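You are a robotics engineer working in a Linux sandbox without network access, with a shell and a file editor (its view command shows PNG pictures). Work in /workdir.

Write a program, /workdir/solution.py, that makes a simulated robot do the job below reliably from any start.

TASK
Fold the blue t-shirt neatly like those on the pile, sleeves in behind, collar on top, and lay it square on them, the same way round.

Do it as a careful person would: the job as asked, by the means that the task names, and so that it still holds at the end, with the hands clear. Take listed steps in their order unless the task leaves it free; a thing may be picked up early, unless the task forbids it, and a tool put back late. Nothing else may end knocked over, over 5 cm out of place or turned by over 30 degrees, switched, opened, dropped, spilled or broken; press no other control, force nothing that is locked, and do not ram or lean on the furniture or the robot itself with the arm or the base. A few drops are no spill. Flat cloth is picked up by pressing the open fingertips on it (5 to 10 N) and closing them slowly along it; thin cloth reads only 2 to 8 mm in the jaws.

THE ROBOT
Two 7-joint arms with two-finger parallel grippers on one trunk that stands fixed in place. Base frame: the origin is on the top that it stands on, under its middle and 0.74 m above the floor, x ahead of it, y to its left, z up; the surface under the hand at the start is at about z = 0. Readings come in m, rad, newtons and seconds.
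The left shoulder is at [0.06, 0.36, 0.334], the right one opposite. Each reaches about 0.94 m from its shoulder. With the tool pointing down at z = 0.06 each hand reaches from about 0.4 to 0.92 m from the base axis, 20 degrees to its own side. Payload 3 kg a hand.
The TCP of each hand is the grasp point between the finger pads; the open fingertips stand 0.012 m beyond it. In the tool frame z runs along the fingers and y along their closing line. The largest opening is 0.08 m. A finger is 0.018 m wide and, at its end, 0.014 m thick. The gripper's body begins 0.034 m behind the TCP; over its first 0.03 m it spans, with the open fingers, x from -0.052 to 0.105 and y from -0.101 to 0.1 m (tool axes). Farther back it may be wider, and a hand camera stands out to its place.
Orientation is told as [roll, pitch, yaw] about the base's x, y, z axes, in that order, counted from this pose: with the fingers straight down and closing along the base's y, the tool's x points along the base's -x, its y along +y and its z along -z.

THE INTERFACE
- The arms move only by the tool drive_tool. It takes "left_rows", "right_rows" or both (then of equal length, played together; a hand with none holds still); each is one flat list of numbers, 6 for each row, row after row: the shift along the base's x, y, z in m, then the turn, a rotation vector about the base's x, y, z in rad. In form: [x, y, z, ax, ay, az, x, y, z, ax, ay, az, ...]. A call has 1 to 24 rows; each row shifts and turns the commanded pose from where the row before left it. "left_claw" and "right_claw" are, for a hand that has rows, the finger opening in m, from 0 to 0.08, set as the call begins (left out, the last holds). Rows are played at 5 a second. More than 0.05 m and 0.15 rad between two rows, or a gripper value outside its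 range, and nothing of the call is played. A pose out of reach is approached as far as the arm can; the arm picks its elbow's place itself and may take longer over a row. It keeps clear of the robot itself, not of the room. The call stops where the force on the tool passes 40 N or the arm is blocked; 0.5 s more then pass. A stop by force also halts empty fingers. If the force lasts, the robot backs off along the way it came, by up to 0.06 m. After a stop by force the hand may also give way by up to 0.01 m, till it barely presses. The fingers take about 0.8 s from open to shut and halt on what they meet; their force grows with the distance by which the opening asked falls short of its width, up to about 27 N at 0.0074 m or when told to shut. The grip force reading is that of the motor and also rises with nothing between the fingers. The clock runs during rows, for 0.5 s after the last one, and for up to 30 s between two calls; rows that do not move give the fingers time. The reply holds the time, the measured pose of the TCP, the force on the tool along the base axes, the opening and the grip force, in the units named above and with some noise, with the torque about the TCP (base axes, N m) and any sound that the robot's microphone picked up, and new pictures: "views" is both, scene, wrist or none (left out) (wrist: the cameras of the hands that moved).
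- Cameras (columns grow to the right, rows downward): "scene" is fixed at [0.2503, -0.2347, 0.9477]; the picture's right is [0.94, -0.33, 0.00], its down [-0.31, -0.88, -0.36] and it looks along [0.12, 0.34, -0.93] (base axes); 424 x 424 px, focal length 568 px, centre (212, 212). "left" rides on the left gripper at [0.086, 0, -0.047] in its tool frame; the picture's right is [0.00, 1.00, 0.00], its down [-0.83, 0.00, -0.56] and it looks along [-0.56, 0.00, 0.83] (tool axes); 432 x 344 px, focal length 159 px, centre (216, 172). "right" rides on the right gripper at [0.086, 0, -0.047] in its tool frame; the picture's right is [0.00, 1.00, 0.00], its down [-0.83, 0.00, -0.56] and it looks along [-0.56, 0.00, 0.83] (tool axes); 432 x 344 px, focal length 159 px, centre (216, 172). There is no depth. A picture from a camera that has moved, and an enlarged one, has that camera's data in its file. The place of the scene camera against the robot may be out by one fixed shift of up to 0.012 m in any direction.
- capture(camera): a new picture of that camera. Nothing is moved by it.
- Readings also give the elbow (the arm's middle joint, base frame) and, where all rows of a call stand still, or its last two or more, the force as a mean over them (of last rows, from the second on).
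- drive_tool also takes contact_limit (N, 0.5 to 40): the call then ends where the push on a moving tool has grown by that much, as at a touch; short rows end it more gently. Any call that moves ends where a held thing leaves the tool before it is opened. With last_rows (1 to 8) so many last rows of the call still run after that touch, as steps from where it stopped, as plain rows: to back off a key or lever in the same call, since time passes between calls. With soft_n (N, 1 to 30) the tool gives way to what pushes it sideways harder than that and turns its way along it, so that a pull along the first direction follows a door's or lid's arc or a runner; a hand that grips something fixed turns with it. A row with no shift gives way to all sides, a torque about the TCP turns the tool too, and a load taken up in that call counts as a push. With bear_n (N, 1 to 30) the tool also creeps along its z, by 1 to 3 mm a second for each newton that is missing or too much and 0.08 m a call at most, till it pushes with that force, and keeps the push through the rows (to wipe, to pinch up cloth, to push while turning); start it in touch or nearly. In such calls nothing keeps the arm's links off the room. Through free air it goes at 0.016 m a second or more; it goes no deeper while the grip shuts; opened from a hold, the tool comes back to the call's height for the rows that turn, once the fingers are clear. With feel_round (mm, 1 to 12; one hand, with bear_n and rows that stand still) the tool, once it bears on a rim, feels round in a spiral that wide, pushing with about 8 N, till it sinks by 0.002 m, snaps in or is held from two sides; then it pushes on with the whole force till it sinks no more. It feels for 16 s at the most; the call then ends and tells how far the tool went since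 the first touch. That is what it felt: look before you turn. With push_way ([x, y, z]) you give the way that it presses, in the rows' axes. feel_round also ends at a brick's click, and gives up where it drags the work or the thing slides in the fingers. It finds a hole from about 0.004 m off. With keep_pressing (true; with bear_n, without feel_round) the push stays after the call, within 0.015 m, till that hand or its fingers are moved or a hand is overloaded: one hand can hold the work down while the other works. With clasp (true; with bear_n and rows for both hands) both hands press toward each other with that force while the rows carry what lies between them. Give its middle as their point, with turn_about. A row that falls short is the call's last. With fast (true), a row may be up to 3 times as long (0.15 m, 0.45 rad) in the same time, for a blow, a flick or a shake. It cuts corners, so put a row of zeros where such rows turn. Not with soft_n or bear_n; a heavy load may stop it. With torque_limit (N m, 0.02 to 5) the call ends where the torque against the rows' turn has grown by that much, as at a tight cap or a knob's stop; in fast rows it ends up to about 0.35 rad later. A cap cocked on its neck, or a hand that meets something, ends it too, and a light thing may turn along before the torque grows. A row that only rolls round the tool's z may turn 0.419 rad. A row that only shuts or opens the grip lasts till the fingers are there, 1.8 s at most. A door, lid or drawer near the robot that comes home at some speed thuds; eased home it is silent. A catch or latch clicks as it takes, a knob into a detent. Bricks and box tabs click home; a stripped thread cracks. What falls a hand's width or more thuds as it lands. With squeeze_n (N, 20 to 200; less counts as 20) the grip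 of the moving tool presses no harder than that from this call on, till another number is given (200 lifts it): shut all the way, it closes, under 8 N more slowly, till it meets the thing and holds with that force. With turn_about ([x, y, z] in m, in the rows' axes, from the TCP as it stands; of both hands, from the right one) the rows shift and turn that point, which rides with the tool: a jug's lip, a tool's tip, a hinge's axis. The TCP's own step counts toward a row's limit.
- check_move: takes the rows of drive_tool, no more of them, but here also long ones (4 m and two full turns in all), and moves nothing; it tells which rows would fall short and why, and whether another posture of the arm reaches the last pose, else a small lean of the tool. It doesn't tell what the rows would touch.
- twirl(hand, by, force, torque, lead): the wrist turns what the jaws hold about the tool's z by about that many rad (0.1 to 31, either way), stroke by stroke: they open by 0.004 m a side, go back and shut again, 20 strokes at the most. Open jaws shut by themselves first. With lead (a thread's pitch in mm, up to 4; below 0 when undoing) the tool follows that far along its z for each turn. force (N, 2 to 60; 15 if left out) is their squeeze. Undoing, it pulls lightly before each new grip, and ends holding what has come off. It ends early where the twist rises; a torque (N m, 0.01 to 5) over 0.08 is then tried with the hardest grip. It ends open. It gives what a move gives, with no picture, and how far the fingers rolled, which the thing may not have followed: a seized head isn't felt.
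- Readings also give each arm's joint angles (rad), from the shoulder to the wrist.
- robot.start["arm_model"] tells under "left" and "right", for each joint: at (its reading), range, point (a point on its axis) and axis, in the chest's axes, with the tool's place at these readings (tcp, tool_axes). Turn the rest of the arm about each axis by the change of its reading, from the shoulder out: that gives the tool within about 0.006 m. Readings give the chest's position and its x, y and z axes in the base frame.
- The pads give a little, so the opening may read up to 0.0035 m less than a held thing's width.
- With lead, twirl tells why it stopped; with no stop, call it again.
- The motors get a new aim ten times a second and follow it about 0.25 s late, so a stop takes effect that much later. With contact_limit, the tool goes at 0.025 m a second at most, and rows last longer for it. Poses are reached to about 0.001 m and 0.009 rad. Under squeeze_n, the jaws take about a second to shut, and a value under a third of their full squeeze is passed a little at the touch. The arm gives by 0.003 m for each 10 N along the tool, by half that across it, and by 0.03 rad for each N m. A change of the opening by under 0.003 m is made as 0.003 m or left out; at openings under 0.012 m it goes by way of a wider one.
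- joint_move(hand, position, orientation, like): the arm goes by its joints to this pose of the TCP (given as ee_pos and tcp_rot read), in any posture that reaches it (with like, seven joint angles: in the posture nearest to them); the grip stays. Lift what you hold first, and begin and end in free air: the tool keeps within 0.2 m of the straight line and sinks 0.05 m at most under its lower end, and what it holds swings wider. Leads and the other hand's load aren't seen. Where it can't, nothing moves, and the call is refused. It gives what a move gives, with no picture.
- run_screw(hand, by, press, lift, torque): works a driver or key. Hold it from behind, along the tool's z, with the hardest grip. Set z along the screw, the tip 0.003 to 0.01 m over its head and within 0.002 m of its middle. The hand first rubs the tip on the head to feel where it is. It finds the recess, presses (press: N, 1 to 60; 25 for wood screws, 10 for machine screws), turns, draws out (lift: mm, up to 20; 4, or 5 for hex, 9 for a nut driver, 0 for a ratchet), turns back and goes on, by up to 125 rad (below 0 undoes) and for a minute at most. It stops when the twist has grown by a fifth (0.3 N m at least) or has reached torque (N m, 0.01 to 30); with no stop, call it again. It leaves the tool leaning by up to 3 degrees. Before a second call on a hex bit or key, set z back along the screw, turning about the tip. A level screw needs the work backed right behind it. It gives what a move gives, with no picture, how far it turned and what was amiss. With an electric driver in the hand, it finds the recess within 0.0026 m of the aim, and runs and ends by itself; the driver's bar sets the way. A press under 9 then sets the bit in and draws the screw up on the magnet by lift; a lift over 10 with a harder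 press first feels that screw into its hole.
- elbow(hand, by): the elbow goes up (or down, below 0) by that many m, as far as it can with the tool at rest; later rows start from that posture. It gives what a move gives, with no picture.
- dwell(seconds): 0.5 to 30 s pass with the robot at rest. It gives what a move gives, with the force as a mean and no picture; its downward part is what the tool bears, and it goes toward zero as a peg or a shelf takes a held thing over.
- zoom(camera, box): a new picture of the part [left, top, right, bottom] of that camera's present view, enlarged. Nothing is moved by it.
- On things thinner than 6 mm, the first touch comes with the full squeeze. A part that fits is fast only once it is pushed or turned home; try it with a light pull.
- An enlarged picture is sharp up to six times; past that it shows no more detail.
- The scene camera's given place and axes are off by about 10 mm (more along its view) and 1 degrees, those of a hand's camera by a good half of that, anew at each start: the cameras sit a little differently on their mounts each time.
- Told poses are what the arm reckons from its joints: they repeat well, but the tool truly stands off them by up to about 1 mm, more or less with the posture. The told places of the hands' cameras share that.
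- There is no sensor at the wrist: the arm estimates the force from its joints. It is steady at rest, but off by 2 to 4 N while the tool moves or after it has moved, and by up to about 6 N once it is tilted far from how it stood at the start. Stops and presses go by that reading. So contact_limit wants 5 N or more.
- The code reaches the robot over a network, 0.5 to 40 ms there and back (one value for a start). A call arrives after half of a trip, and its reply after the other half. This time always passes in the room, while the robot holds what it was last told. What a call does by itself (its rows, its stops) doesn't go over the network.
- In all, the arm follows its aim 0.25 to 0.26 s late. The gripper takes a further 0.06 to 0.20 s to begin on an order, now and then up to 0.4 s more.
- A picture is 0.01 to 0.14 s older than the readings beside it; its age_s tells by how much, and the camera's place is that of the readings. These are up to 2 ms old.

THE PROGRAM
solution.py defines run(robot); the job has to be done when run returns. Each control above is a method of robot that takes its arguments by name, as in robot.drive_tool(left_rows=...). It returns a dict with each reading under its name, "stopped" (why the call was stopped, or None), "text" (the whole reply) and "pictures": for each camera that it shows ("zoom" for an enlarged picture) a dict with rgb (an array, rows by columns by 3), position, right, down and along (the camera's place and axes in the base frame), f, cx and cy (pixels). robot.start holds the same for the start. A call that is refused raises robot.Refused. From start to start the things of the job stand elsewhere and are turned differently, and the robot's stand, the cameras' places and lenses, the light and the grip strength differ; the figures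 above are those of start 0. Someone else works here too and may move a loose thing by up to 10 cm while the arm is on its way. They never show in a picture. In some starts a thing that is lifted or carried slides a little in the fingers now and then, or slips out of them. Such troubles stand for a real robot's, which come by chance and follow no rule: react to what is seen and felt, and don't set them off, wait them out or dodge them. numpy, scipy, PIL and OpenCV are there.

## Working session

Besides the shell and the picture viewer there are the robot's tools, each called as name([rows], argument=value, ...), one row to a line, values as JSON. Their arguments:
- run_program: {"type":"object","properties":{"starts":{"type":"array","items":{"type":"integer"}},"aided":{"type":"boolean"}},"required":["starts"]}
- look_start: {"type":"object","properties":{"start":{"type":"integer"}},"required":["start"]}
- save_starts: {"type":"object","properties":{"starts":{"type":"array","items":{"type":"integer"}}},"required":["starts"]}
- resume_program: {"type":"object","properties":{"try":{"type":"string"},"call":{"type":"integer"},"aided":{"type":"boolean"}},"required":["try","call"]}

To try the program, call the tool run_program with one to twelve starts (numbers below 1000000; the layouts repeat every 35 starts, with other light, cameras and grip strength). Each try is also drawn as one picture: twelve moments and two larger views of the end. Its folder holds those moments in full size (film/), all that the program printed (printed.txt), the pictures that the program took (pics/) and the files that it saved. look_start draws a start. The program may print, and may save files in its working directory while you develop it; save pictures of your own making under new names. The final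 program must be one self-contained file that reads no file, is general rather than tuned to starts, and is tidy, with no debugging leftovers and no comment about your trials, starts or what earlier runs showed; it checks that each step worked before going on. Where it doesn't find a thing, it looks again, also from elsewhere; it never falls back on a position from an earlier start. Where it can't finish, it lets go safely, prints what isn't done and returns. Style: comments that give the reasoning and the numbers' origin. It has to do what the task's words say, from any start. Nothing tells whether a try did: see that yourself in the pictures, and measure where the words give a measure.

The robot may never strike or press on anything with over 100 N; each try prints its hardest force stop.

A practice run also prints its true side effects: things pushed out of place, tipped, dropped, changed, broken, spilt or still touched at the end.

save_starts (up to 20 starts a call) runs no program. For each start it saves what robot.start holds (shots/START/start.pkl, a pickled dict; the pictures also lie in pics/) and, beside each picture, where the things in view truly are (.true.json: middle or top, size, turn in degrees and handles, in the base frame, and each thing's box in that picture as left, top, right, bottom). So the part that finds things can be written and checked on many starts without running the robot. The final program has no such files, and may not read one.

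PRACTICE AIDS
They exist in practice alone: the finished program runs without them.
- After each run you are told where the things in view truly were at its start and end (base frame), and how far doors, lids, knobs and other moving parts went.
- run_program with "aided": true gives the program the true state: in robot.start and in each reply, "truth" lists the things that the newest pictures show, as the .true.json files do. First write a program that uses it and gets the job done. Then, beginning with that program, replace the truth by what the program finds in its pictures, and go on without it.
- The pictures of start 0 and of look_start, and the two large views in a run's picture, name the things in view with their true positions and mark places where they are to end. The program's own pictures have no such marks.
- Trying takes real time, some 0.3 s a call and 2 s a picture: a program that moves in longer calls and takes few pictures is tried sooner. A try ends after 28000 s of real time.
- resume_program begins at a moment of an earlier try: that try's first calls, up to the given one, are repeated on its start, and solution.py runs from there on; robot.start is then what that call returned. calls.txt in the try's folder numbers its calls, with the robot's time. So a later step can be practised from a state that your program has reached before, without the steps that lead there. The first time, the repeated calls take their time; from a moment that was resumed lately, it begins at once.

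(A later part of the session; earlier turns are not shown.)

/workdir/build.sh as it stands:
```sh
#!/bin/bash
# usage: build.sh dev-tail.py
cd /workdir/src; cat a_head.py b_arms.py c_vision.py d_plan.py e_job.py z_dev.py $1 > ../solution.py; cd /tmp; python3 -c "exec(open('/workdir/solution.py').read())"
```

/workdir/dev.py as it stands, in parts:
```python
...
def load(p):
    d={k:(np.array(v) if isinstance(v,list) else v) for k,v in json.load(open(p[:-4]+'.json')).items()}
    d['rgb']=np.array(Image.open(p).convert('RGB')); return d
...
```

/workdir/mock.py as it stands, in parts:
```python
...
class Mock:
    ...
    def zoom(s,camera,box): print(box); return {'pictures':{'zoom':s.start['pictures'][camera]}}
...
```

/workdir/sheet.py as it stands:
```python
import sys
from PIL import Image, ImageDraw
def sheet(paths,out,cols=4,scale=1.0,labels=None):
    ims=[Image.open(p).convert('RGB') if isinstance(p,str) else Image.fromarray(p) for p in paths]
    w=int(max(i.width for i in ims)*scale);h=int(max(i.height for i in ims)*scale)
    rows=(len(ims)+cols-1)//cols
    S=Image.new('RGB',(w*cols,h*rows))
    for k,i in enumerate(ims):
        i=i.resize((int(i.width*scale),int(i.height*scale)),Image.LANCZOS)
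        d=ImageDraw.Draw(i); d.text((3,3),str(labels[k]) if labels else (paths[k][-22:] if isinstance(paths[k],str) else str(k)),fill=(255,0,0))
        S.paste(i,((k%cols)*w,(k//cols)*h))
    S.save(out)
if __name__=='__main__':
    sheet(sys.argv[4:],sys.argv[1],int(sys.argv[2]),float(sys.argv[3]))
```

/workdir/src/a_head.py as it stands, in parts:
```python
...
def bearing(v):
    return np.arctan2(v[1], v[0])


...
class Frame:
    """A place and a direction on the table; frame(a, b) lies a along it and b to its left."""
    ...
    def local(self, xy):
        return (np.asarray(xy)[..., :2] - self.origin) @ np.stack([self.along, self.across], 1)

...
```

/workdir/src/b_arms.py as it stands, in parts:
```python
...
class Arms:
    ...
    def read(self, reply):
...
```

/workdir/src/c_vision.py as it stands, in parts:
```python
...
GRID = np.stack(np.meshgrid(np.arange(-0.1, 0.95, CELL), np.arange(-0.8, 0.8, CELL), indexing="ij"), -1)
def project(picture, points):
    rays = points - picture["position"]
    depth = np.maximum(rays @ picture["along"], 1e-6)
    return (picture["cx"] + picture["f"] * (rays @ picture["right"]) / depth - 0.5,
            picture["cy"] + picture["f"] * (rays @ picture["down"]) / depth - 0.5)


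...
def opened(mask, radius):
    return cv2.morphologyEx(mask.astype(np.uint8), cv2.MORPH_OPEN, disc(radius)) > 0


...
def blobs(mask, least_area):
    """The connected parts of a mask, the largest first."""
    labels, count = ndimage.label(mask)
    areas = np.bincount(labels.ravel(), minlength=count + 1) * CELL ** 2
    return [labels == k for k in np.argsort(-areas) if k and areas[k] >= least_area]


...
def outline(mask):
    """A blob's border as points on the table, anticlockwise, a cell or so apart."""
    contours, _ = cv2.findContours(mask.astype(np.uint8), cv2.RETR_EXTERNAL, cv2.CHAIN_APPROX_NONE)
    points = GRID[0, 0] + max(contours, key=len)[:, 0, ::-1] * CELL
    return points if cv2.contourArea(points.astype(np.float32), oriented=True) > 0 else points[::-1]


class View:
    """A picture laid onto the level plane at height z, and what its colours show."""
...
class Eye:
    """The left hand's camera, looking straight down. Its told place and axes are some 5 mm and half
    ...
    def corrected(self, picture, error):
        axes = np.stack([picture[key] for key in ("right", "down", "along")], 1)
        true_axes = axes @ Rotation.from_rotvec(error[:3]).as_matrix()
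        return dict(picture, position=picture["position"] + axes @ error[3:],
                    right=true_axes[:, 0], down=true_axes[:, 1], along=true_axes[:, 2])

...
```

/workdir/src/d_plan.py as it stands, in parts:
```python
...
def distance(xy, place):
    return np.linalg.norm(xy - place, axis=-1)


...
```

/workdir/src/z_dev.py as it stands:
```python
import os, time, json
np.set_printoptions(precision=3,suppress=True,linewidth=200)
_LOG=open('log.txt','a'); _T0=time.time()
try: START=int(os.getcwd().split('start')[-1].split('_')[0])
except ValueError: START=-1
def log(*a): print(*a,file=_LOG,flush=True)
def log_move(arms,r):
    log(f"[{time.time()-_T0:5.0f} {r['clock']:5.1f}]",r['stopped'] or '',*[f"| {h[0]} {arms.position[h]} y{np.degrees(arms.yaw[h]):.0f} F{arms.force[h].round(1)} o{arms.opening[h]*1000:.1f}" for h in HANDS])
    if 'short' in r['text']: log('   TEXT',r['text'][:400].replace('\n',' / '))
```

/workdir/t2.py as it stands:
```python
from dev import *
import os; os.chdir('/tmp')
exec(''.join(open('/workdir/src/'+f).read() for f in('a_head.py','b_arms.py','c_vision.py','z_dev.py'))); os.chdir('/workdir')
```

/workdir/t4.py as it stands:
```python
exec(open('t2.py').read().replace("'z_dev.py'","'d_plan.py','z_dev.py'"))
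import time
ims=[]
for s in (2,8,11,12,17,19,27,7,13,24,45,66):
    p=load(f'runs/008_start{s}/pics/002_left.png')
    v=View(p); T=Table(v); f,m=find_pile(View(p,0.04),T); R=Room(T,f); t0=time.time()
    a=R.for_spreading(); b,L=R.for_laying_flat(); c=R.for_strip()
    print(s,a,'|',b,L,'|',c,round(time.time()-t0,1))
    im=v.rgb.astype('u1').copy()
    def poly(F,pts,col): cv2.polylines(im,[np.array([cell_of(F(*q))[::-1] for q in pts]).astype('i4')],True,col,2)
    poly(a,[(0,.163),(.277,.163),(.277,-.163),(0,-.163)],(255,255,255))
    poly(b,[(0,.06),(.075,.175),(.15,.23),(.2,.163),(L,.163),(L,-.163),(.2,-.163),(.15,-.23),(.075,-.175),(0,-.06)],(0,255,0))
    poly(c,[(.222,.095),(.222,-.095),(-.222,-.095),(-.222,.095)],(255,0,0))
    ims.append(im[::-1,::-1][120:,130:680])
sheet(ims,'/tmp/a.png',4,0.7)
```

run_program(starts=[5,30,10,15,33,20,24,19,12,2,16,26], aided=true)

```text
start 5: the program ran to its end; ended at 29 s after 27 calls; force stops 0; side effects: none; picture: runs/009_start5/film.png
truly, at the start (base frame, m): blue t-shirt middle [0.341, 0.055, 0.035], its own corners (two of the hem, then the upper outer ends) [[0.411, 0.028, 0.002], [0.346, 0.048, 0.001], [0.323, 0.161, 0.001], [0.368, -0.042, 0.001]], the middle of its top edge [0.265, 0.107, 0.002], 21% lying open; folded blue t-shirt middle [0.473, 0.316, 0.037], turned 91.0 degrees; folded blue t-shirt middle [0.462, 0.324, 0.016], turned 88.0 degrees; t-shirt board middle [0.466, 0.319, 0.003], turned 90.0 degrees
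truly, at the end (base frame, m): blue t-shirt middle [0.439, -0.066, 0.009], its own corners (two of the hem, then the upper outer ends) [[0.275, -0.198, 0.002], [0.303, 0.024, 0.015], [0.491, 0.154, 0.001], [0.476, -0.268, 0.001]], the middle of its top edge [0.387, -0.048, 0.006], 55% lying open
TROUBLE the left hand fell short of [ 0.6  -0.05  0.43]

start 30: the program ran to its end; ended at 20 s after 24 calls; force stops 1, the hardest at 40 N; side effects: tee is still touched; picture: runs/009_start30/film.png
truly, at the start (base frame, m): blue t-shirt middle [0.417, -0.017, 0.035], its own corners (two of the hem, then the upper outer ends) [[0.492, -0.009, 0.002], [0.425, -0.021, 0.001], [0.352, 0.068, 0.001], [0.486, -0.091, 0.001]], the middle of its top edge [0.326, -0.006, 0.002], 21% lying open; folded blue t-shirt middle [0.443, 0.275, 0.037], turned 87.0 degrees; t-shirt board middle [0.436, 0.279, 0.003], turned 85.0 degrees
truly, at the end (base frame, m): blue t-shirt middle [0.416, -0.012, 0.032], its own corners (two of the hem, then the upper outer ends) [[0.492, -0.009, 0.002], [0.42, -0.018, 0.001], [0.358, 0.068, 0.0], [0.485, -0.091, 0.001]], the middle of its top edge [0.325, -0.004, 0.002], 21% lying open; t-shirt board middle [0.436, 0.279, 0.003], turned 85.0 degrees; folded blue t-shirt middle [0.443, 0.275, 0.037], turned 87.0 degrees; folded blue t-shirt middle [0.433, 0.287, 0.016], turned 84.0 degrees
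TROUBLE stopped in row 1 (right hand): the force on the tool passed its limit at 40 N (the readings are from after the stop); the commanded pose is now the measured one

start 10: the program ran to its end; ended at 31 s after 28 calls; force stops 0; side effects: none; picture: runs/009_start10/film.png
truly, at the start (base frame, m): blue t-shirt middle [0.403, 0.07, 0.035], its own corners (two of the hem, then the upper outer ends) [[0.478, 0.061, 0.002], [0.41, 0.064, 0.001], [0.36, 0.168, 0.001], [0.453, -0.018, 0.001]], the middle of its top edge [0.317, 0.102, 0.002], 21% lying open; folded blue t-shirt middle [0.426, 0.332, 0.037], turned 101.0 degrees; folded blue t-shirt middle [0.412, 0.331, 0.016], turned 99.0 degrees; t-shirt board middle [0.418, 0.334, 0.003], turned 100.0 degrees
truly, at the end (base frame, m): blue t-shirt middle [0.463, -0.057, 0.007], its own corners (two of the hem, then the upper outer ends) [[0.294, -0.206, 0.002], [0.3, 0.101, 0.006], [0.556, 0.159, 0.008], [0.493, -0.274, 0.001]], the middle of its top edge [0.406, -0.04, 0.006], 61% lying open
TROUBLE the left hand fell short of [ 0.6  -0.05  0.43]

start 15: the program ran to its end; ended at 20 s after 23 calls; force stops 1, the hardest at 40 N; side effects: tee is still touched; picture: runs/009_start15/film.png
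truly, at the start (base frame, m): blue t-shirt middle [0.401, 0.062, 0.035], its own corners (two of the hem, then the upper outer ends) [[0.469, 0.03, 0.002], [0.405, 0.054, 0.001], [0.39, 0.168, 0.001], [0.421, -0.037, 0.001]], the middle of its top edge [0.328, 0.118, 0.002], 21% lying open; folded blue t-shirt middle [0.442, 0.394, 0.037], turned 107.0 degrees; folded blue t-shirt middle [0.429, 0.394, 0.016], turned 105.0 degrees; t-shirt board middle [0.434, 0.395, 0.003], turned 106.0 degrees
truly, at the end (base frame, m): blue t-shirt middle [0.402, 0.066, 0.032], its own corners (two of the hem, then the upper outer ends) [[0.469, 0.03, 0.002], [0.402, 0.06, 0.001], [0.394, 0.167, 0.006], [0.421, -0.037, 0.001]], the middle of its top edge [0.329, 0.12, 0.002], 21% lying open; t-shirt board middle [0.434, 0.395, 0.003], turned 106.0 degrees; folded blue t-shirt middle [0.429, 0.394, 0.016], turned 105.0 degrees
TROUBLE stopped in row 1 (right hand): the force on the tool passed its limit at 40 N (the readings are from after the stop); the commanded pose is now the measured one

start 33: the program ran to its end; ended at 32 s after 28 calls; force stops 0; side effects: none; picture: runs/009_start33/film.png
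truly, at the start (base frame, m): blue t-shirt middle [0.413, 0.045, 0.035], its own corners (two of the hem, then the upper outer ends) [[0.488, 0.039, 0.002], [0.419, 0.039, 0.001], [0.364, 0.14, 0.001], [0.467, -0.041, 0.001]], the middle of its top edge [0.325, 0.071, 0.002], 21% lying open; folded blue t-shirt middle [0.426, 0.365, 0.037], turned 59.0 degrees; folded blue t-shirt middle [0.423, 0.373, 0.016], turned 56.0 degrees; t-shirt board middle [0.422, 0.372, 0.003], turned 58.0 degrees
truly, at the end (base frame, m): blue t-shirt middle [0.434, -0.055, 0.008], its own corners (two of the hem, then the upper outer ends) [[0.276, -0.203, 0.002], [0.275, 0.037, 0.019], [0.494, 0.17, 0.001], [0.472, -0.27, 0.001]], the middle of its top edge [0.378, -0.039, 0.006], 59% lying open
TROUBLE the left hand fell short of [ 0.6  -0.05  0.43]

start 20: the program ran to its end; ended at 19 s after 23 calls; force stops 1, the hardest at 40 N; side effects: tee is still touched; picture: runs/009_start20/film.png
truly, at the start (base frame, m): blue t-shirt middle [0.407, 0.053, 0.035], its own corners (two of the hem, then the upper outer ends) [[0.479, 0.032, 0.002], [0.412, 0.046, 0.001], [0.379, 0.156, 0.001], [0.443, -0.042, 0.001]], the middle of its top edge [0.326, 0.097, 0.002], 21% lying open; folded blue t-shirt middle [0.405, 0.317, 0.037], turned 100.0 degrees; t-shirt board middle [0.398, 0.319, 0.003], turned 99.0 degrees
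truly, at the end (base frame, m): blue t-shirt middle [0.408, 0.058, 0.032], its own corners (two of the hem, then the upper outer ends) [[0.479, 0.032, 0.002], [0.408, 0.052, 0.001], [0.384, 0.153, 0.001], [0.442, -0.042, 0.001]], the middle of its top edge [0.326, 0.099, 0.002], 21% lying open; t-shirt board middle [0.398, 0.319, 0.003], turned 99.0 degrees; folded blue t-shirt middle [0.405, 0.317, 0.037], turned 100.0 degrees; folded blue t-shirt middle [0.392, 0.316, 0.016], turned 97.0 degrees
TROUBLE stopped in row 1 (right hand): the force on the tool passed its limit at 40 N (the readings are from after the stop); the commanded pose is now the measured one

start 24: the program ran to its end; ended at 31 s after 27 calls; force stops 0; side effects: none; picture: runs/009_start24/film.png
truly, at the start (base frame, m): blue t-shirt middle [0.333, -0.043, 0.035], its own corners (two of the hem, then the upper outer ends) [[0.403, -0.015, 0.002], [0.342, -0.045, 0.001], [0.247, 0.021, 0.001], [0.42, -0.095, 0.001]], the middle of its top edge [0.242, -0.058, 0.002], 21% lying open; folded blue t-shirt middle [0.4, 0.237, 0.037], turned 104.0 degrees; folded blue t-shirt middle [0.387, 0.235, 0.016], turned 102.0 degrees; t-shirt board middle [0.393, 0.238, 0.003], turned 103.0 degrees
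truly, at the end (base frame, m): blue t-shirt middle [0.484, -0.293, 0.007], its own corners (two of the hem, then the upper outer ends) [[0.311, -0.432, 0.002], [0.331, -0.126, 0.009], [0.584, -0.082, 0.007], [0.508, -0.517, 0.001]], the middle of its top edge [0.429, -0.275, 0.006], 61% lying open
TROUBLE the left hand fell short of [ 0.62 -0.28  0.43]

start 19: the program ran to its end; ended at 65 s after 49 calls; force stops 1, the hardest at 40 N; side effects: tee is still touched; picture: runs/009_start19/film.png
truly, at the start (base frame, m): blue t-shirt middle [0.333, 0.074, 0.035], its own corners (two of the hem, then the upper outer ends) [[0.401, 0.042, 0.002], [0.337, 0.066, 0.001], [0.321, 0.18, 0.001], [0.354, -0.025, 0.001]], the middle of its top edge [0.26, 0.13, 0.002], 21% lying open; folded blue t-shirt middle [0.583, 0.197, 0.037], turned 57.0 degrees; folded blue t-shirt middle [0.572, 0.206, 0.016], turned 54.0 degrees; t-shirt board middle [0.579, 0.204, 0.003], turned 56.0 degrees
truly, at the end (base frame, m): blue t-shirt middle [0.303, 0.046, 0.008], its own corners (two of the hem, then the upper outer ends) [[0.48, -0.037, 0.024], [0.407, 0.22, 0.026], [0.134, 0.184, 0.012], [0.257, -0.139, 0.001]], the middle of its top edge [0.141, 0.034, 0.002], 75% lying open; folded blue t-shirt middle [0.583, 0.197, 0.037], turned 57.0 degrees; t-shirt board middle [0.579, 0.204, 0.003], turned 56.0 degrees; folded blue t-shirt middle [0.572, 0.206, 0.016], turned 54.0 degrees
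TROUBLE stopped in row 1 (right hand): the force on the tool passed its limit at 40 N (the readings are from after the stop); the commanded pose is now the measured one

start 12: the program ran to its end; ended at 108 s after 83 calls; force stops 0; side effects: none; picture: runs/009_start12/film.png
truly, at the start (base frame, m): blue t-shirt middle [0.281, 0.046, 0.035], its own corners (two of the hem, then the upper outer ends) [[0.348, 0.01, 0.002], [0.285, 0.038, 0.001], [0.275, 0.153, 0.001], [0.296, -0.054, 0.001]], the middle of its top edge [0.211, 0.106, 0.002], 21% lying open; folded blue t-shirt middle [0.596, 0.249, 0.037], turned 59.0 degrees; folded blue t-shirt middle [0.586, 0.258, 0.016], turned 56.0 degrees; t-shirt board middle [0.592, 0.256, 0.003], turned 58.0 degrees
truly, at the end (base frame, m): blue t-shirt middle [0.621, 0.241, 0.061], its own corners (two of the hem, then the upper outer ends) [[0.533, 0.174, 0.017], [0.597, 0.339, 0.054], [0.585, 0.281, 0.05], [0.531, 0.223, 0.053]], the middle of its top edge [0.554, 0.347, 0.05], 31% lying open; folded blue t-shirt middle [0.596, 0.249, 0.037], turned 59.0 degrees; folded blue t-shirt middle [0.586, 0.258, 0.016], turned 56.0 degrees; t-shirt board middle [0.592, 0.256, 0.003], turned 58.0 degrees
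TROUBLE the left hand fell short of [0.7  0.25 0.43]

start 2: the program ran to its end; ended at 20 s after 23 calls; force stops 1, the hardest at 40 N; side effects: tee is still touched; picture: runs/009_start2/film.png
truly, at the start (base frame, m): blue t-shirt middle [0.253, 0.055, 0.035], its own corners (two of the hem, then the upper outer ends) [[0.287, -0.012, 0.002], [0.251, 0.047, 0.001], [0.309, 0.146, 0.001], [0.208, -0.035, 0.001]], the middle of its top edge [0.23, 0.145, 0.002], 21% lying open; folded blue t-shirt middle [0.549, 0.193, 0.037], turned 42.0 degrees; folded blue t-shirt middle [0.549, 0.208, 0.016], turned 40.0 degrees; t-shirt board middle [0.547, 0.2, 0.003], turned 41.0 degrees
truly, at the end (base frame, m): blue t-shirt middle [0.258, 0.058, 0.032], its own corners (two of the hem, then the upper outer ends) [[0.287, -0.012, 0.002], [0.252, 0.053, 0.001], [0.311, 0.142, 0.0], [0.208, -0.035, 0.001]], the middle of its top edge [0.232, 0.146, 0.002], 21% lying open; t-shirt board middle [0.547, 0.2, 0.003], turned 41.0 degrees; folded blue t-shirt middle [0.549, 0.193, 0.037], turned 42.0 degrees; folded blue t-shirt middle [0.549, 0.208, 0.016], turned 40.0 degrees
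TROUBLE stopped in row 1 (right hand): the force on the tool passed its limit at 40 N (the readings are from after the stop); the commanded pose is now the measured one

start 16: the program ran to its end; ended at 27 s after 185 calls; force stops 1, the hardest at 40 N; side effects: tee is still touched; picture: runs/009_start16/film.png
truly, at the start (base frame, m): blue t-shirt middle [0.332, 0.039, 0.035], its own corners (two of the hem, then the upper outer ends) [[0.4, 0.006, 0.002], [0.336, 0.031, 0.001], [0.321, 0.145, 0.001], [0.352, -0.06, 0.001]], the middle of its top edge [0.259, 0.096, 0.002], 21% lying open; folded blue t-shirt middle [0.428, 0.435, 0.037], turned 76.0 degrees; folded blue t-shirt middle [0.421, 0.447, 0.016], turned 73.0 degrees; t-shirt board middle [0.422, 0.44, 0.003], turned 75.0 degrees
truly, at the end (base frame, m): blue t-shirt middle [0.334, 0.044, 0.032], its own corners (two of the hem, then the upper outer ends) [[0.4, 0.006, 0.002], [0.333, 0.037, 0.001], [0.325, 0.142, 0.001], [0.351, -0.061, 0.001]], the middle of its top edge [0.26, 0.098, 0.002], 21% lying open
TROUBLE stopped in row 1 (right hand): the force on the tool passed its limit at 40 N (the readings are from after the stop); the commanded pose is now the measured one

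start 26: the program ran to its end; ended at 30 s after 28 calls; force stops 0; side effects: none; picture: runs/009_start26/film.png
truly, at the start (base frame, m): blue t-shirt middle [0.403, 0.012, 0.035], its own corners (two of the hem, then the upper outer ends) [[0.478, 0.019, 0.002], [0.411, 0.008, 0.001], [0.34, 0.098, 0.001], [0.47, -0.063, 0.001]], the middle of its top edge [0.312, 0.024, 0.002], 21% lying open; folded blue t-shirt middle [0.383, 0.373, 0.037], turned 80.0 degrees; folded blue t-shirt middle [0.375, 0.387, 0.016], turned 77.0 degrees
truly, at the end (base frame, m): blue t-shirt middle [0.455, -0.064, 0.008], its own corners (two of the hem, then the upper outer ends) [[0.291, -0.218, 0.002], [0.297, 0.031, 0.024], [0.545, 0.152, 0.006], [0.495, -0.254, 0.001]], the middle of its top edge [0.403, -0.044, 0.006], 58% lying open
TROUBLE the left hand fell short of [ 0.6  -0.05  0.43]
```

```bash
cd /workdir; cat runs/009_start30/log.txt | cut -c1-260 | grep -v heap; tail -4 runs/009_start5/log.txt | cut -c1-500;  grep -E "^z|^ y" runs/009_start16/log.txt | paste - - - - - - - - - -; for s in 5 30 10 15 33 20 24 19 12 2 16 26; do grep -A1 calib runs/009_start$s/log.txt | cut -c1-200; done
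```

```text
[    2   1.9]  | l [0.544 0.05  0.512] y0 F[ 0.2 -1.   0.8] o79.9 | r [ 0.42 -0.45  0.38] y29 F[-0.3 -1.6 -1.5] o79.9
[    6   3.3]  | l [0.544 0.05  0.513] y-0 F[ 0.2 -1.5  1.1] o79.9 | r [ 0.42 -0.45  0.38] y29 F[-0.2 -1.7 -1.5] o79.9
[   10   6.3]  | l [0.338 0.185 0.412] y-161 F[1.4 0.7 0.3] o79.9 | r [ 0.42 -0.45  0.38] y29 F[-1.  -1.5 -0.7] o79.9
[   16   8.1]  | l [0.458 0.257 0.412] y-80 F[ 0.8 -1.5  0.3] o79.9 | r [ 0.42 -0.45  0.38] y29 F[-0.5 -1.4 -0.1] o79.9
[   20   9.9]  | l [0.595 0.3   0.233] y-0 F[-0.5 -1.4  0.2] o79.9 | r [ 0.42 -0.45  0.38] y29 F[-0.6 -1.7  0.3] o79.9
[   23  11.3]  | l [0.595 0.4   0.434] y0 F[ 1.9 -1.3  1.4] o79.9 | r [ 0.42 -0.45  0.38] y29 F[-1.1 -1.7  0.3] o79.9
calibration [-0.001 -0.006  0.008  0.003 -0.009  0.006  0.465  0.272] [-0.3  0.  -0.1 -0.2 -0.   0.2  0.  -0.1  0.3  0.  -0.1 -0.6  0.8  0.5 -1.9  1.1]
pile (0.452, 0.276) at -2 deg (0.446, 0.280) at -4 deg [0.212 0.189] table 0.6160000000000003 0.0
[   29  13.5]  | l [ 0.491 -0.018  0.432] y-0 F[ 1.4 -1.4  0.3] o79.9 | r [ 0.42 -0.45  0.38] y29 F[ 0.5 -2.  -0.5] o79.9
spread (0.300, -0.090) at 0 deg
[   34  16.9]  | l [0.349 0.071 0.07 ] y-7 F[-0.6 -0.5  0.4] o44.9 | r [ 0.517 -0.083  0.071] y173 F[-1.8 -2.4  0.5] o44.9
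[   71  17.9]  | l [0.35  0.07  0.017] y-7 F[0.7 0.6 7.2] o44.8 | r [ 0.517 -0.082  0.013] y173 F[-1.4 -2.2 -1.2] o44.9
[  103  18.6]  | l [0.35  0.07  0.016] y-7 F[0.8 0.9 7. ] o44.8 | r [ 0.517 -0.082  0.013] y173 F[-2.9 -2.4  2.4] o44.9
[  124  19.3]  | l [0.35  0.07  0.016] y-7 F[0.8 0.9 6.9] o44.8 | r [ 0.517 -0.082  0.013] y173 F[-4.5 -1.6  5.8] o44.9
[  158  20.3] stopped in row 1 (right hand): the force on the tool passed its limit at 40 N (the readings are from after the stop); the commanded pose is now the measured one | l [0.351 0.069 0.017] y-7 F[ 1.3 -0.6  3.4] o2.4 | r [ 0.518 -0.083  0.013] y173 F[
TROUBLE stopped in row 1 (right hand): the force on the tool passed its limit at 40 N (the readings are from after the stop); the commanded pose is now the measured one
[  273  26.3]  | l [0.485 0.167 0.22 ] y-90 F[ 0.4 -0.2 -0.7] o34.6 | r [ 0.485 -0.267  0.22 ] y90 F[-0.2  0.1  0.5] o34.6
[  277  28.9]  | l [ 0.589 -0.022  0.406] y-12 F[ 1.1 -1.3  0. ] o80.2 | r [ 0.42 -0.45  0.38] y29 F[ 0.5  1.3 -0.3] o80.2
   TEXT clock: 28.9 / left_ee_pos: [0.589, -0.0221, 0.4055] / left_tcp_rot: [-0.115, 0.505, -0.234] / left_ft_force: [1.1, -1.3, 0.0] / left_ft_torque: [0.35, 0.19, -0.02] / left_opening: 0.0802 / left_grip_force: 0.0 / left_joint angles: [0.436, 0.836, 0.234, 0.607, 0.147, 2.129, 0.478] / left_elbow: [0.3132, 0.2211, 0.486] / left hand out of reach, approached as far as the arm can: row 6 (row 6: the arm is stretched; sho
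TROUBLE the left hand fell short of [ 0.6  -0.05  0.43]
z 0.47	 y 0.42 ######	 y 0.3 ######	 y 0.22 ######	 y 0.16 ######	 y 0.1 ######	 y 0.05 ######	 y 0 ######	 y -0.08 ######	 y -0.16 ######
z 0.25	 y 0.42 ...###	 y 0.3 ..####	 y 0.22 ######	 y 0.16 ######	 y 0.1 ######	 y 0.05 .#####	 y 0 ######	 y -0.08 ######	 y -0.16 ..####
z 0.03	 y 0.42 ......	 y 0.3 ......	 y 0.22 ....##	 y 0.16 ..####	 y 0.1 ..####	 y 0.05 ..####	 y 0 ..####	 y -0.08 .#####	 y -0.16 ######
calibration [-0.005 -0.007 -0.003 -0.002 -0.003  0.007  0.495  0.315] [-0.3 -0.2 -0.2 -0.4 -0.2  0.7 -0.1 -0.2  1.   0.3 -0.5 -0.7 -0.3 -0.4 -0.6  1.4]
pile (0.476, 0.325) at 0 deg (0.475, 0.319) at 0 deg [0.212 0.184] table 0.6200000000000003 0.0
calibration [-0.001 -0.006  0.008  0.003 -0.009  0.006  0.465  0.272] [-0.3  0.  -0.1 -0.2 -0.   0.2  0.  -0.1  0.3  0.  -0.1 -0.6  0.8  0.5 -1.9  1.1]
pile (0.452, 0.276) at -2 deg (0.446, 0.280) at -4 deg [0.212 0.189] table 0.6160000000000003 0.0
calibration [-0.002  0.006 -0.002 -0.002 -0.001 -0.003  0.448  0.336] [ 0.1 -0.3  0.  -0.8 -0.8  0.9 -0.  -0.1  0.8  0.5 -0.2  0.6 -0.1 -0.5 -0.2 -0.6]
pile (0.430, 0.329) at 13 deg (0.430, 0.336) at 11 deg [0.214 0.184] table 0.6200000000000003 0.0
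calibration [-0.002 -0.003  0.004  0.001 -0.002 -0.006  0.464  0.4  ] [-0.  -0.2  0.  -0.5 -0.5  0.6  0.1 -0.1  0.4  0.3 -0.2 -0.3  0.4  0.3 -0.4 -1.2]
pile (0.444, 0.390) at 18 deg (0.446, 0.396) at 17 deg [0.213 0.18 ] table 0.6200000000000003 0.0
calibration [ 0.009  0.006 -0.006 -0.001  0.001 -0.008  0.446  0.351] [ 0.3 -0.3  0.2 -0.3 -0.6  0.1  0.1  0.1 -0.1  0.3  0.9  0.6 -0.6 -0.1  0.2 -1.5]
pile (0.439, 0.352) at -30 deg (0.433, 0.367) at -31 deg [0.212 0.188] table 0.6200000000000003 0.0
calibration [-0.004  0.004  0.007 -0.005 -0.001 -0.002  0.428  0.319] [ 0.   0.1 -0.1 -0.1  0.1  0.2 -0.1 -0.1  0.3 -0.1 -0.4  0.4  0.7 -1.  -0.1 -0.4]
pile (0.406, 0.316) at 11 deg (0.410, 0.321) at 10 deg [0.214 0.186] table 0.6200000000000003 0.0
calibration [ 0.     0.005 -0.003  0.004  0.004  0.001  0.421  0.241] [ 0.1 -0.4  0.  -0.5 -0.5  0.7  0.2  0.1  0.2  0.1  0.   0.5 -0.3  0.9  0.8  0.1]
pile (0.399, 0.230) at 14 deg (0.404, 0.244) at 14 deg [0.212 0.188] table 0.6200000000000003 0.0
calibration [-0.005 -0.004  0.001 -0.002 -0.     0.007  0.6    0.184] [-0.1 -0.   0.  -0.2 -0.2  0.2  0.1 -0.2  0.1  0.3 -0.5 -0.4  0.1 -0.4 -0.   1.4]
pile (0.583, 0.203) at -31 deg (0.583, 0.202) at -35 deg [0.221 0.191] table 0.47200000000000014 -45.0
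calibration [-0.001  0.005 -0.008  0.    -0.001 -0.009  0.615  0.237] [ 0.4 -0.1  0.3 -0.2 -0.6 -0.1 -0.  -0.1 -0.1  0.7 -0.1  0.6 -0.8  0.1 -0.2 -1.8]
pile (0.599, 0.240) at -30 deg (0.597, 0.253) at -33 deg [0.22  0.188] table 0.4200000000000001 -45.0
calibration [ 0.    -0.001  0.005 -0.002 -0.004 -0.001  0.562  0.175] [ 0.1 -0.   0.1 -0.4 -0.6  0.2  0.1 -0.2  0.1  0.4  0.  -0.1  0.5 -0.4 -0.8 -0.2]
pile (0.554, 0.193) at -45 deg (0.549, 0.197) at -50 deg [0.221 0.191] table 0.4200000000000001 -45.0
calibration [ 0.001 -0.007 -0.006  0.002 -0.011 -0.004  0.449  0.427] [-0.  -0.3  0.1 -0.5 -0.6  0.4  0.2 -0.2  0.3  0.7  0.1 -0.7 -0.6  0.4 -2.1 -0.9]
pile (0.446, 0.429) at -14 deg (0.432, 0.433) at -14 deg [0.212 0.181] table 0.6200000000000003 0.0
calibration [-0.002  0.003 -0.007 -0.002 -0.006 -0.002  0.406  0.369] [-0.1 -0.3 -0.  -0.5 -0.4  0.6 -0.  -0.2  0.6  0.5 -0.2  0.3 -0.8 -0.4 -1.3 -0.3]
pile (0.397, 0.372) at -10 deg (0.390, 0.376) at -10 deg [0.214 0.186] table 0.6200000000000003 0.0
```

```bash
cd /workdir; sed -n '9,200p' runs/009_start12/log.txt | grep -v heap | cut -c1-175; ls runs/009_start12/pics/*.png | xargs -n1 basename | tr '\n' ' '
```

```text
[   31  13.5]  | l [0.465 0.045 0.433] y0 F[-0.7  1.7  1.6] o80.0 | r [ 0.42 -0.45  0.38] y29 F[-0.1  0.2  0.4] o80.0
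spread (0.250, 0.010) at 30 deg
[   37  16.7]  | l [0.273 0.157 0.07 ] y-75 F[-0.8  0.3  1.3] o45.1 | r [ 0.327 -0.064  0.07 ] y105 F[ 0.7 -2.3  0.9] o45.1
[   81  18.2]  | l [0.273 0.157 0.015] y-75 F[-0.4  0.  10.5] o44.9 | r [ 0.328 -0.064  0.015] y105 F[1.  0.4 7.6] o45.1
[  120  19.4]  | l [0.272 0.157 0.015] y-75 F[-2.6  1.1 10.4] o4.8 | r [ 0.327 -0.064  0.015] y105 F[-0.1 -1.9  5. ] o2.8
[  237  23.2]  | l [0.268 0.164 0.219] y-75 F[-1.   0.8  1.4] o4.8 | r [ 0.328 -0.079  0.219] y105 F[0.  0.1 1.7] o2.8
[  357  27.6]  | l [0.354 0.32  0.035] y-60 F[-0.6  0.2  1.7] o4.6 | r [ 0.572 -0.056  0.034] y120 F[ 0.2 -0.7  0.3] o2.8
[  384  28.7]  | l [0.354 0.32  0.035] y-60 F[-1.   0.7  1.8] o34.5 | r [ 0.572 -0.056  0.035] y120 F[-0.6 -0.6  0.9] o34.7
[  399  30.1]  | l [0.354 0.321 0.22 ] y-60 F[-1.7 -0.1 -0.5] o34.5 | r [ 0.571 -0.056  0.22 ] y120 F[0.1 1.4 1.8] o34.7
[  402  32.0]  | l [0.546 0.08  0.433] y-0 F[-1.3  0.6  1.7] o80.0 | r [ 0.42 -0.45  0.38] y28 F[ 0.5 -1.4  1.7] o79.8
hem (0.255, 0.004) at 29 deg 0.29624989451474915 flat (0.140, 0.020) at 20 deg 0.37
[  408  35.8]  | l [0.205 0.128 0.07 ] y-17 F[-0.3  0.5  1.2] o40.0 | r [ 0.333 -0.106  0.07 ] y74 F[-0.3 -1.7 -0.2] o39.8
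[  454  36.9]  | l [0.204 0.128 0.015] y-16 F[-1.   0.7  4.8] o40.0 | r [ 0.332 -0.105  0.015] y73 F[-1.4 -1.3  1.6] o39.8
[  465  37.7]  | l [0.205 0.128 0.015] y-16 F[-1.3  0.8  5.3] o40.0 | r [ 0.332 -0.105  0.014] y74 F[-2.9 -2.8  5.1] o39.8
[  480  38.8]  | l [0.205 0.127 0.015] y-16 F[-1.   0.2  5.1] o3.0 | r [ 0.332 -0.104  0.014] y74 F[ 0.2 -0.9  7.7] o3.9
[  514  40.5]  | l [0.274 0.167 0.198] y-16 F[-0.9 -0.9  1.4] o2.8 | r [ 0.401 -0.067  0.198] y74 F[-0.3 -1.5 -0.3] o3.7
[  553  42.8]  | l [0.078 0.158 0.471] y-70 F[ 1.7 -3.8  0.1] o2.8 | r [ 0.182 -0.125  0.47 ] y110 F[-1.9  4.7 -0.5] o3.5
[  621  46.6]  | l [0.39  0.273 0.075] y-70 F[ 0.5 -3.5  2.1] o2.8 | r [ 0.493 -0.013  0.076] y110 F[-0.3  1.2  1.1] o3.5
[  642  48.2]  | l [0.39  0.272 0.075] y-70 F[-0.7  0.7  1.5] o34.7 | r [ 0.493 -0.013  0.076] y110 F[ 1.  -2.   1.4] o35.4
[  653  49.7]  | l [0.388 0.274 0.22 ] y-70 F[-0.9  0.1  1.2] o34.7 | r [ 0.493 -0.014  0.218] y110 F[0.4 0.6 0.4] o35.4
[  656  52.3]  | l [0.531 0.096 0.432] y0 F[-0.2  0.8  0.6] o80.0 | r [ 0.42  -0.449  0.381] y29 F[-0.5 -1.7  1.5] o80.0
hem (0.438, 0.195) at 41 deg chest (0.224, 0.049) at 34 deg top -0.08974883351551206 -0.1111597619268838 span 0.32316256523576203 strip (0.320, -0.050) at 60 deg
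[  662  56.5]  | l [0.486 0.114 0.07 ] y-146 F[-1.1 -0.4  1.9] o29.7 | r [ 0.217 -0.066  0.07 ] y34 F[0.2 0.4 2.8] o29.9
[  678  57.5]  | l [0.487 0.115 0.015] y-146 F[-0.8  0.7  6.2] o29.7 | r [ 0.218 -0.066  0.015] y34 F[ 1.6 -3.9  8.2] o29.9
[  763  63.1]  | l [0.487 0.116 0.015] y-146 F[0.7 0.7 6.4] o3.7 | r [ 0.218 -0.066  0.015] y34 F[ 0.9 -3.2  4.8] o3.0
[  793  64.9]  | l [0.455 0.167 0.148] y-146 F[-1.   0.4  0.6] o3.5 | r [ 0.182 -0.018  0.149] y35 F[-0.8 -0.7  0.6] o2.8
[  824  67.1]  | l [0.491 0.081 0.381] y-120 F[-0.6 -0.4  0.5] o3.5 | r [ 0.303 -0.243  0.38 ] y60 F[ 2.2  2.  -0.5] o2.8
[  859  69.5]  | l [0.318 0.184 0.184] y-120 F[-1.3 -1.1  2.2] o3.5 | r [ 0.131 -0.142  0.186] y60 F[0.5 1.5 0.9] o2.8
[  908  72.5]  | l [0.499 0.076 0.035] y-120 F[-2.5  0.2  0.8] o3.5 | r [ 0.312 -0.248  0.035] y60 F[-1.3  1.6  1. ] o2.8
[  925  73.7]  | l [0.499 0.077 0.035] y-120 F[-1.5  0.8  0.7] o25.3 | r [ 0.312 -0.248  0.035] y60 F[-1.9  0.1  0.9] o24.8
[  929  74.9]  | l [0.499 0.077 0.22 ] y-120 F[ 0.  -0.8  0.9] o25.3 | r [ 0.311 -0.248  0.22 ] y60 F[-0.3 -0.1 -0.3] o24.8
[  933  77.1]  | l [ 0.475 -0.05   0.432] y0 F[-0.4  0.9  0.9] o80.0 | r [ 0.42  -0.451  0.38 ] y29 F[ 0.9 -0.7 -1.1] o79.8
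strip (0.340, -0.052) at 57 deg [0.428 0.203] edges [-0.095  0.082] [-0.099  0.09 ] [-0.1    0.097] [-0.099  0.099] [-0.101  0.096]
[  943  83.3]  | l [0.286 0.001 0.072] y-33 F[-0.8  0.   1. ] o45.1 | r [ 0.412 -0.08   0.069] y147 F[ 0.6 -0.2  1.3] o44.6
[  953  84.3]  | l [0.285 0.002 0.018] y-34 F[-1.3  0.1  2.7] o45.1 | r [ 0.414 -0.082  0.018] y147 F[ 1.1 -0.9  1.3] o44.6
[  961  85.0]  | l [0.285 0.003 0.017] y-33 F[-2.1  0.1  4.8] o44.9 | r [ 0.413 -0.082  0.017] y147 F[ 0.7 -1.1  3.9] o44.4
[  970  85.8]  | l [0.285 0.003 0.017] y-33 F[-1.7  0.2  5. ] o44.9 | r [ 0.413 -0.082  0.016] y146 F[ 1.3 -2.   8.1] o44.4
[ 1044  91.3]  | l [0.285 0.003 0.017] y-33 F[-0.9  0.7  7.4] o6.4 | r [ 0.413 -0.082  0.017] y146 F[ 0.1 -0.6  8.4] o8.5
[ 1094  93.9]  | l [0.284 0.005 0.326] y-34 F[-0.3  0.6  1.5] o6.2 | r [ 0.414 -0.084  0.325] y146 F[ 0.5 -1.3 -2.2] o3.9
[ 1214  99.2]  | l [0.524 0.391 0.318] y-122 F[-0.7  0.9  0.7] o5.7 | r [0.44  0.259 0.318] y58 F[0.1 0.8 1.6] o3.9
[ 1316 102.5]  | l [0.734 0.259 0.079] y-123 F[-1.5  0.8  0.8] o5.7 | r [0.649 0.127 0.078] y57 F[-0.1 -0.7  2.9] o3.9
[ 1337 103.7]  | l [0.734 0.259 0.079] y-123 F[-1.   0.   0.6] o29.9 | r [0.649 0.127 0.078] y57 F[0.  0.  1.6] o29.9
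[ 1351 104.9]  | l [0.733 0.259 0.22 ] y-123 F[ 0.3 -0.1  0.9] o29.9 | r [0.649 0.126 0.22 ] y57 F[1.5 0.1 1.3] o29.9
[ 1359 108.3]  | l [0.709 0.254 0.379] y-31 F[-1.   1.   1.4] o79.8 | r [ 0.453 -0.367  0.357] y33 F[ 0.2 -0.1  1.2] o80.0
   TEXT clock: 108.3 / left_ee_pos: [0.709, 0.2541, 0.3788] / left_tcp_rot: [-0.241, 0.375, -0.59] / left_ft_force: [-1.0, 1.0, 1.4] / left_ft_torque: [-0.04, 0.06, 0.11] / le
TROUBLE the left hand fell short of [0.7  0.25 0.43]
000_left.png 000_right.png 000_scene.png 002_left.png 004_zoom.png 007_zoom.png 009_zoom.png 011_zoom.png 014_zoom.png 015_scene.png 017_zoom.png 019_left.png 020_right.png 030_zoom.png 033_left.png 034_right.png 041_left.png 042_right.png 048_zoom.png 051_right.png 052_left.png 056_left.png 057_right.png 060_left.png 061_right.png 064_left.png 065_right.png 067_left.png 068_right.png 073_zoom.png 076_left.png 077_right.png 083_left.png 084_right.png 086_left.png 087_right.png 091_left.png 092_right.png 097_left.png 098_right.png 
```

```bash
cd /workdir/runs/009_start12/pics; python3 /workdir/sheet.py /tmp/a.png 4 0.95 017_zoom.png 030_zoom.png 048_zoom.png 073_zoom.png 060_left.png 064_left.png 067_left.png 068_right.png 086_left.png 091_left.png 092_right.png 097_left.png
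```

```text
(no output)
```

View /tmp/a.png

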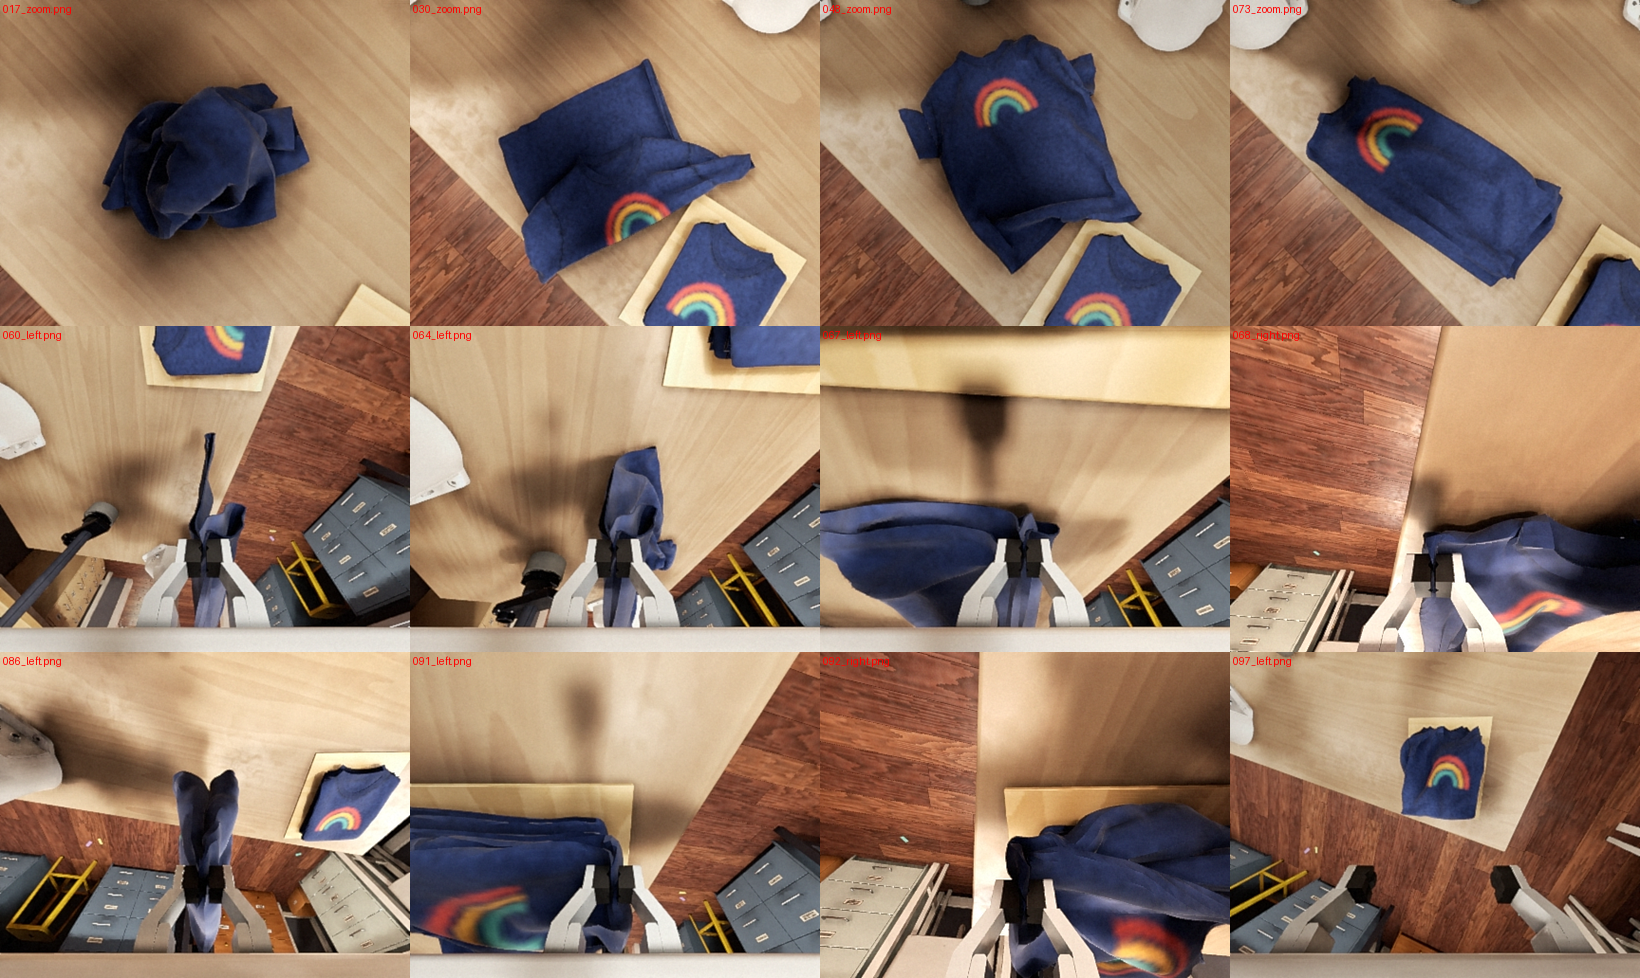

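```bash
cd /workdir
for s in 5 10 33 24 26; do grep -E "^\[" runs/009_start$s/log.txt | sed -n '9,13p' | cut -c1-150 | grep -v "o4[45]\.\|o34" | head -1; done; tail -5 runs/009_start19/log.txt | cut -c1-330 | sed 's/stopped in.*one//'; ls runs/009_start19/pics/*zoom.png | xargs -n1 basename | tr '\n' ' '
python3 - <<'E'
import glob
from sheet import sheet
L=[sorted(glob.glob(f'runs/009_start{s}/pics/*left.png'))[-1] for s in (5,10,33,24,26)]+sorted(glob.glob('runs/009_start19/pics/*zoom.png'))[-2:]+['runs/009_start12/film/'+sorted(__import__('os').listdir('runs/009_start12/film'))[-1]]
sheet(L,'/tmp/a.png',4,0.8)
E
cat > t5.py <<'E'
exec(open('t4.py').read().split('import time')[0])
import re
def err(run):
    t=[l for l in open(run+'/log.txt') if l.startswith('calibration')][-1]
    return np.array(re.findall(r'\[(.*?)\]',t)[0].split(),float)[:6]
def cal(run,f): return Eye.corrected(None,load(f),err(run))
E
cat > t6.py <<'E'
exec(open('t5.py').read())
L=json.load(open('layouts.json')); ims=[]
for s in (5,30,10,15,33,20,24,19,12,2,16,26):
    run=f'runs/009_start{s}'; p=cal(run,run+'/pics/017_zoom.png'); c=np.array(L[str(s)]['heap']); H=Frame(c,bearing(np.array(L[str(s)]['neck'])-c))
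    a,b=np.meshgrid(np.arange(.16,-.16,-.001),np.arange(.16,-.16,-.001),indexing='ij'); P=H(a,0*a)+np.multiply.outer(b,H.across)
    u,v=project(p,np.dstack([P,0*a+.004])); im=cv2.remap(p['rgb'],u.astype('f4'),v.astype('f4'),1); im=(255*(im/255.)**.6).astype('u1')
    w=View(p); m=[k for k in blobs(opened(w.cloth,.005),.015) if distance(GRID[k].mean(0),c)<.1][0]
    for q in H.local(outline(m)): im[int((.16-q[0])*1000),int((.16-q[1])*1000)]=(0,255,0)
    for q in((.078,-.079),(-.107,.053)): cv2.circle(im,(int((.16-q[1])*1000),int((.16-q[0])*1000)),3,(255,0,0),-1)
    ims.append(im)
sheet(ims,'/tmp/b.png',4,1.2)
E
python3 t6.py
```

```text
[   86  18.6]  | l [0.322 0.164 0.015] y-69 F[-0.6  0.1  7.1] o4.6 | r [ 0.399 -0.049  0.015] y111 F[-1.1 -0.9  4.8] o2.7
[  146  19.8]  | l [0.357 0.172 0.014] y-55 F[-0.3 -0.4  4. ] o4.8 | r [ 0.486 -0.017  0.014] y125 F[-0.3 -2.7  7.3] o2.6
[  103  19.7]  | l [0.361 0.143 0.014] y-51 F[0.5 0.  3. ] o4.7 | r [ 0.502 -0.036  0.015] y129 F[-1.5 -1.3  8.3] o2.7
[  151  19.7]  | l [0.244 0.023 0.014] y-25 F[ 1.3 -1.8  4.3] o4.9 | r [ 0.448 -0.078  0.015] y155 F[-0.2 -1.6  5.3] o2.7
[  134  19.5]  | l [0.336 0.1   0.014] y-42 F[-1.9 -0.5  6.8] o4.4 | r [ 0.502 -0.054  0.015] y138 F[ 0.8 -1.4  4.3] o2.8
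[  676  61.6]  | l [0.494 0.002 0.07 ] y-166 F[ 0.4  1.  -0.3] o39.9 | r [ 0.187 -0.074  0.069] y14 F[-0.8  1.   1.2] o39.9
[  688  63.0]  | l [0.494 0.002 0.016] y-166 F[-1.4  1.7  5.9] o39.9 | r [ 0.186 -0.075  0.015] y14 F[0.2 0.2 2.9] o39.9
[  698  63.7]  | l [0.494 0.002 0.016] y-166 F[-1.9 -0.4  5.9] o39.9 | r [ 0.186 -0.075  0.015] y14 F[0.7 0.  4.6] o39.9
[  712  64.6]  | l [0.494 0.002 0.016] y-166 F[-1.  -0.4  3.7] o39.9 | r [ 0.186 -0.074  0.016] y14 F[ 0.6 -0.3  0. ] o39.9
TROUBLE 
004_zoom.png 007_zoom.png 009_zoom.png 011_zoom.png 013_zoom.png 016_zoom.png 032_zoom.png 049_zoom.png Traceback (most recent call last):
  File "/workdir/t6.py", line 4, in <module>
    run=f'runs/009_start{s}'; p=cal(run,run+'/pics/017_zoom.png'); c=np.array(L[str(s)]['heap']); H=Frame(c,bearing(np.array(L[str(s)]['neck'])-c))
                                ~~~^^^^^^^^^^^^^^^^^^^^^^^^^^^^^^
  File "<string>", line 6, in cal
  File "/workdir/dev.py", line 5, in load
    d={k:(np.array(v) if isinstance(v,list) else v) for k,v in json.load(open(p[:-4]+'.json')).items()}
                                                                         ~~~~^^^^^^^^^^^^^^^^
FileNotFoundError: [Errno 2] No such file or directory: 'runs/009_start19/pics/017_zoom.json'
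```

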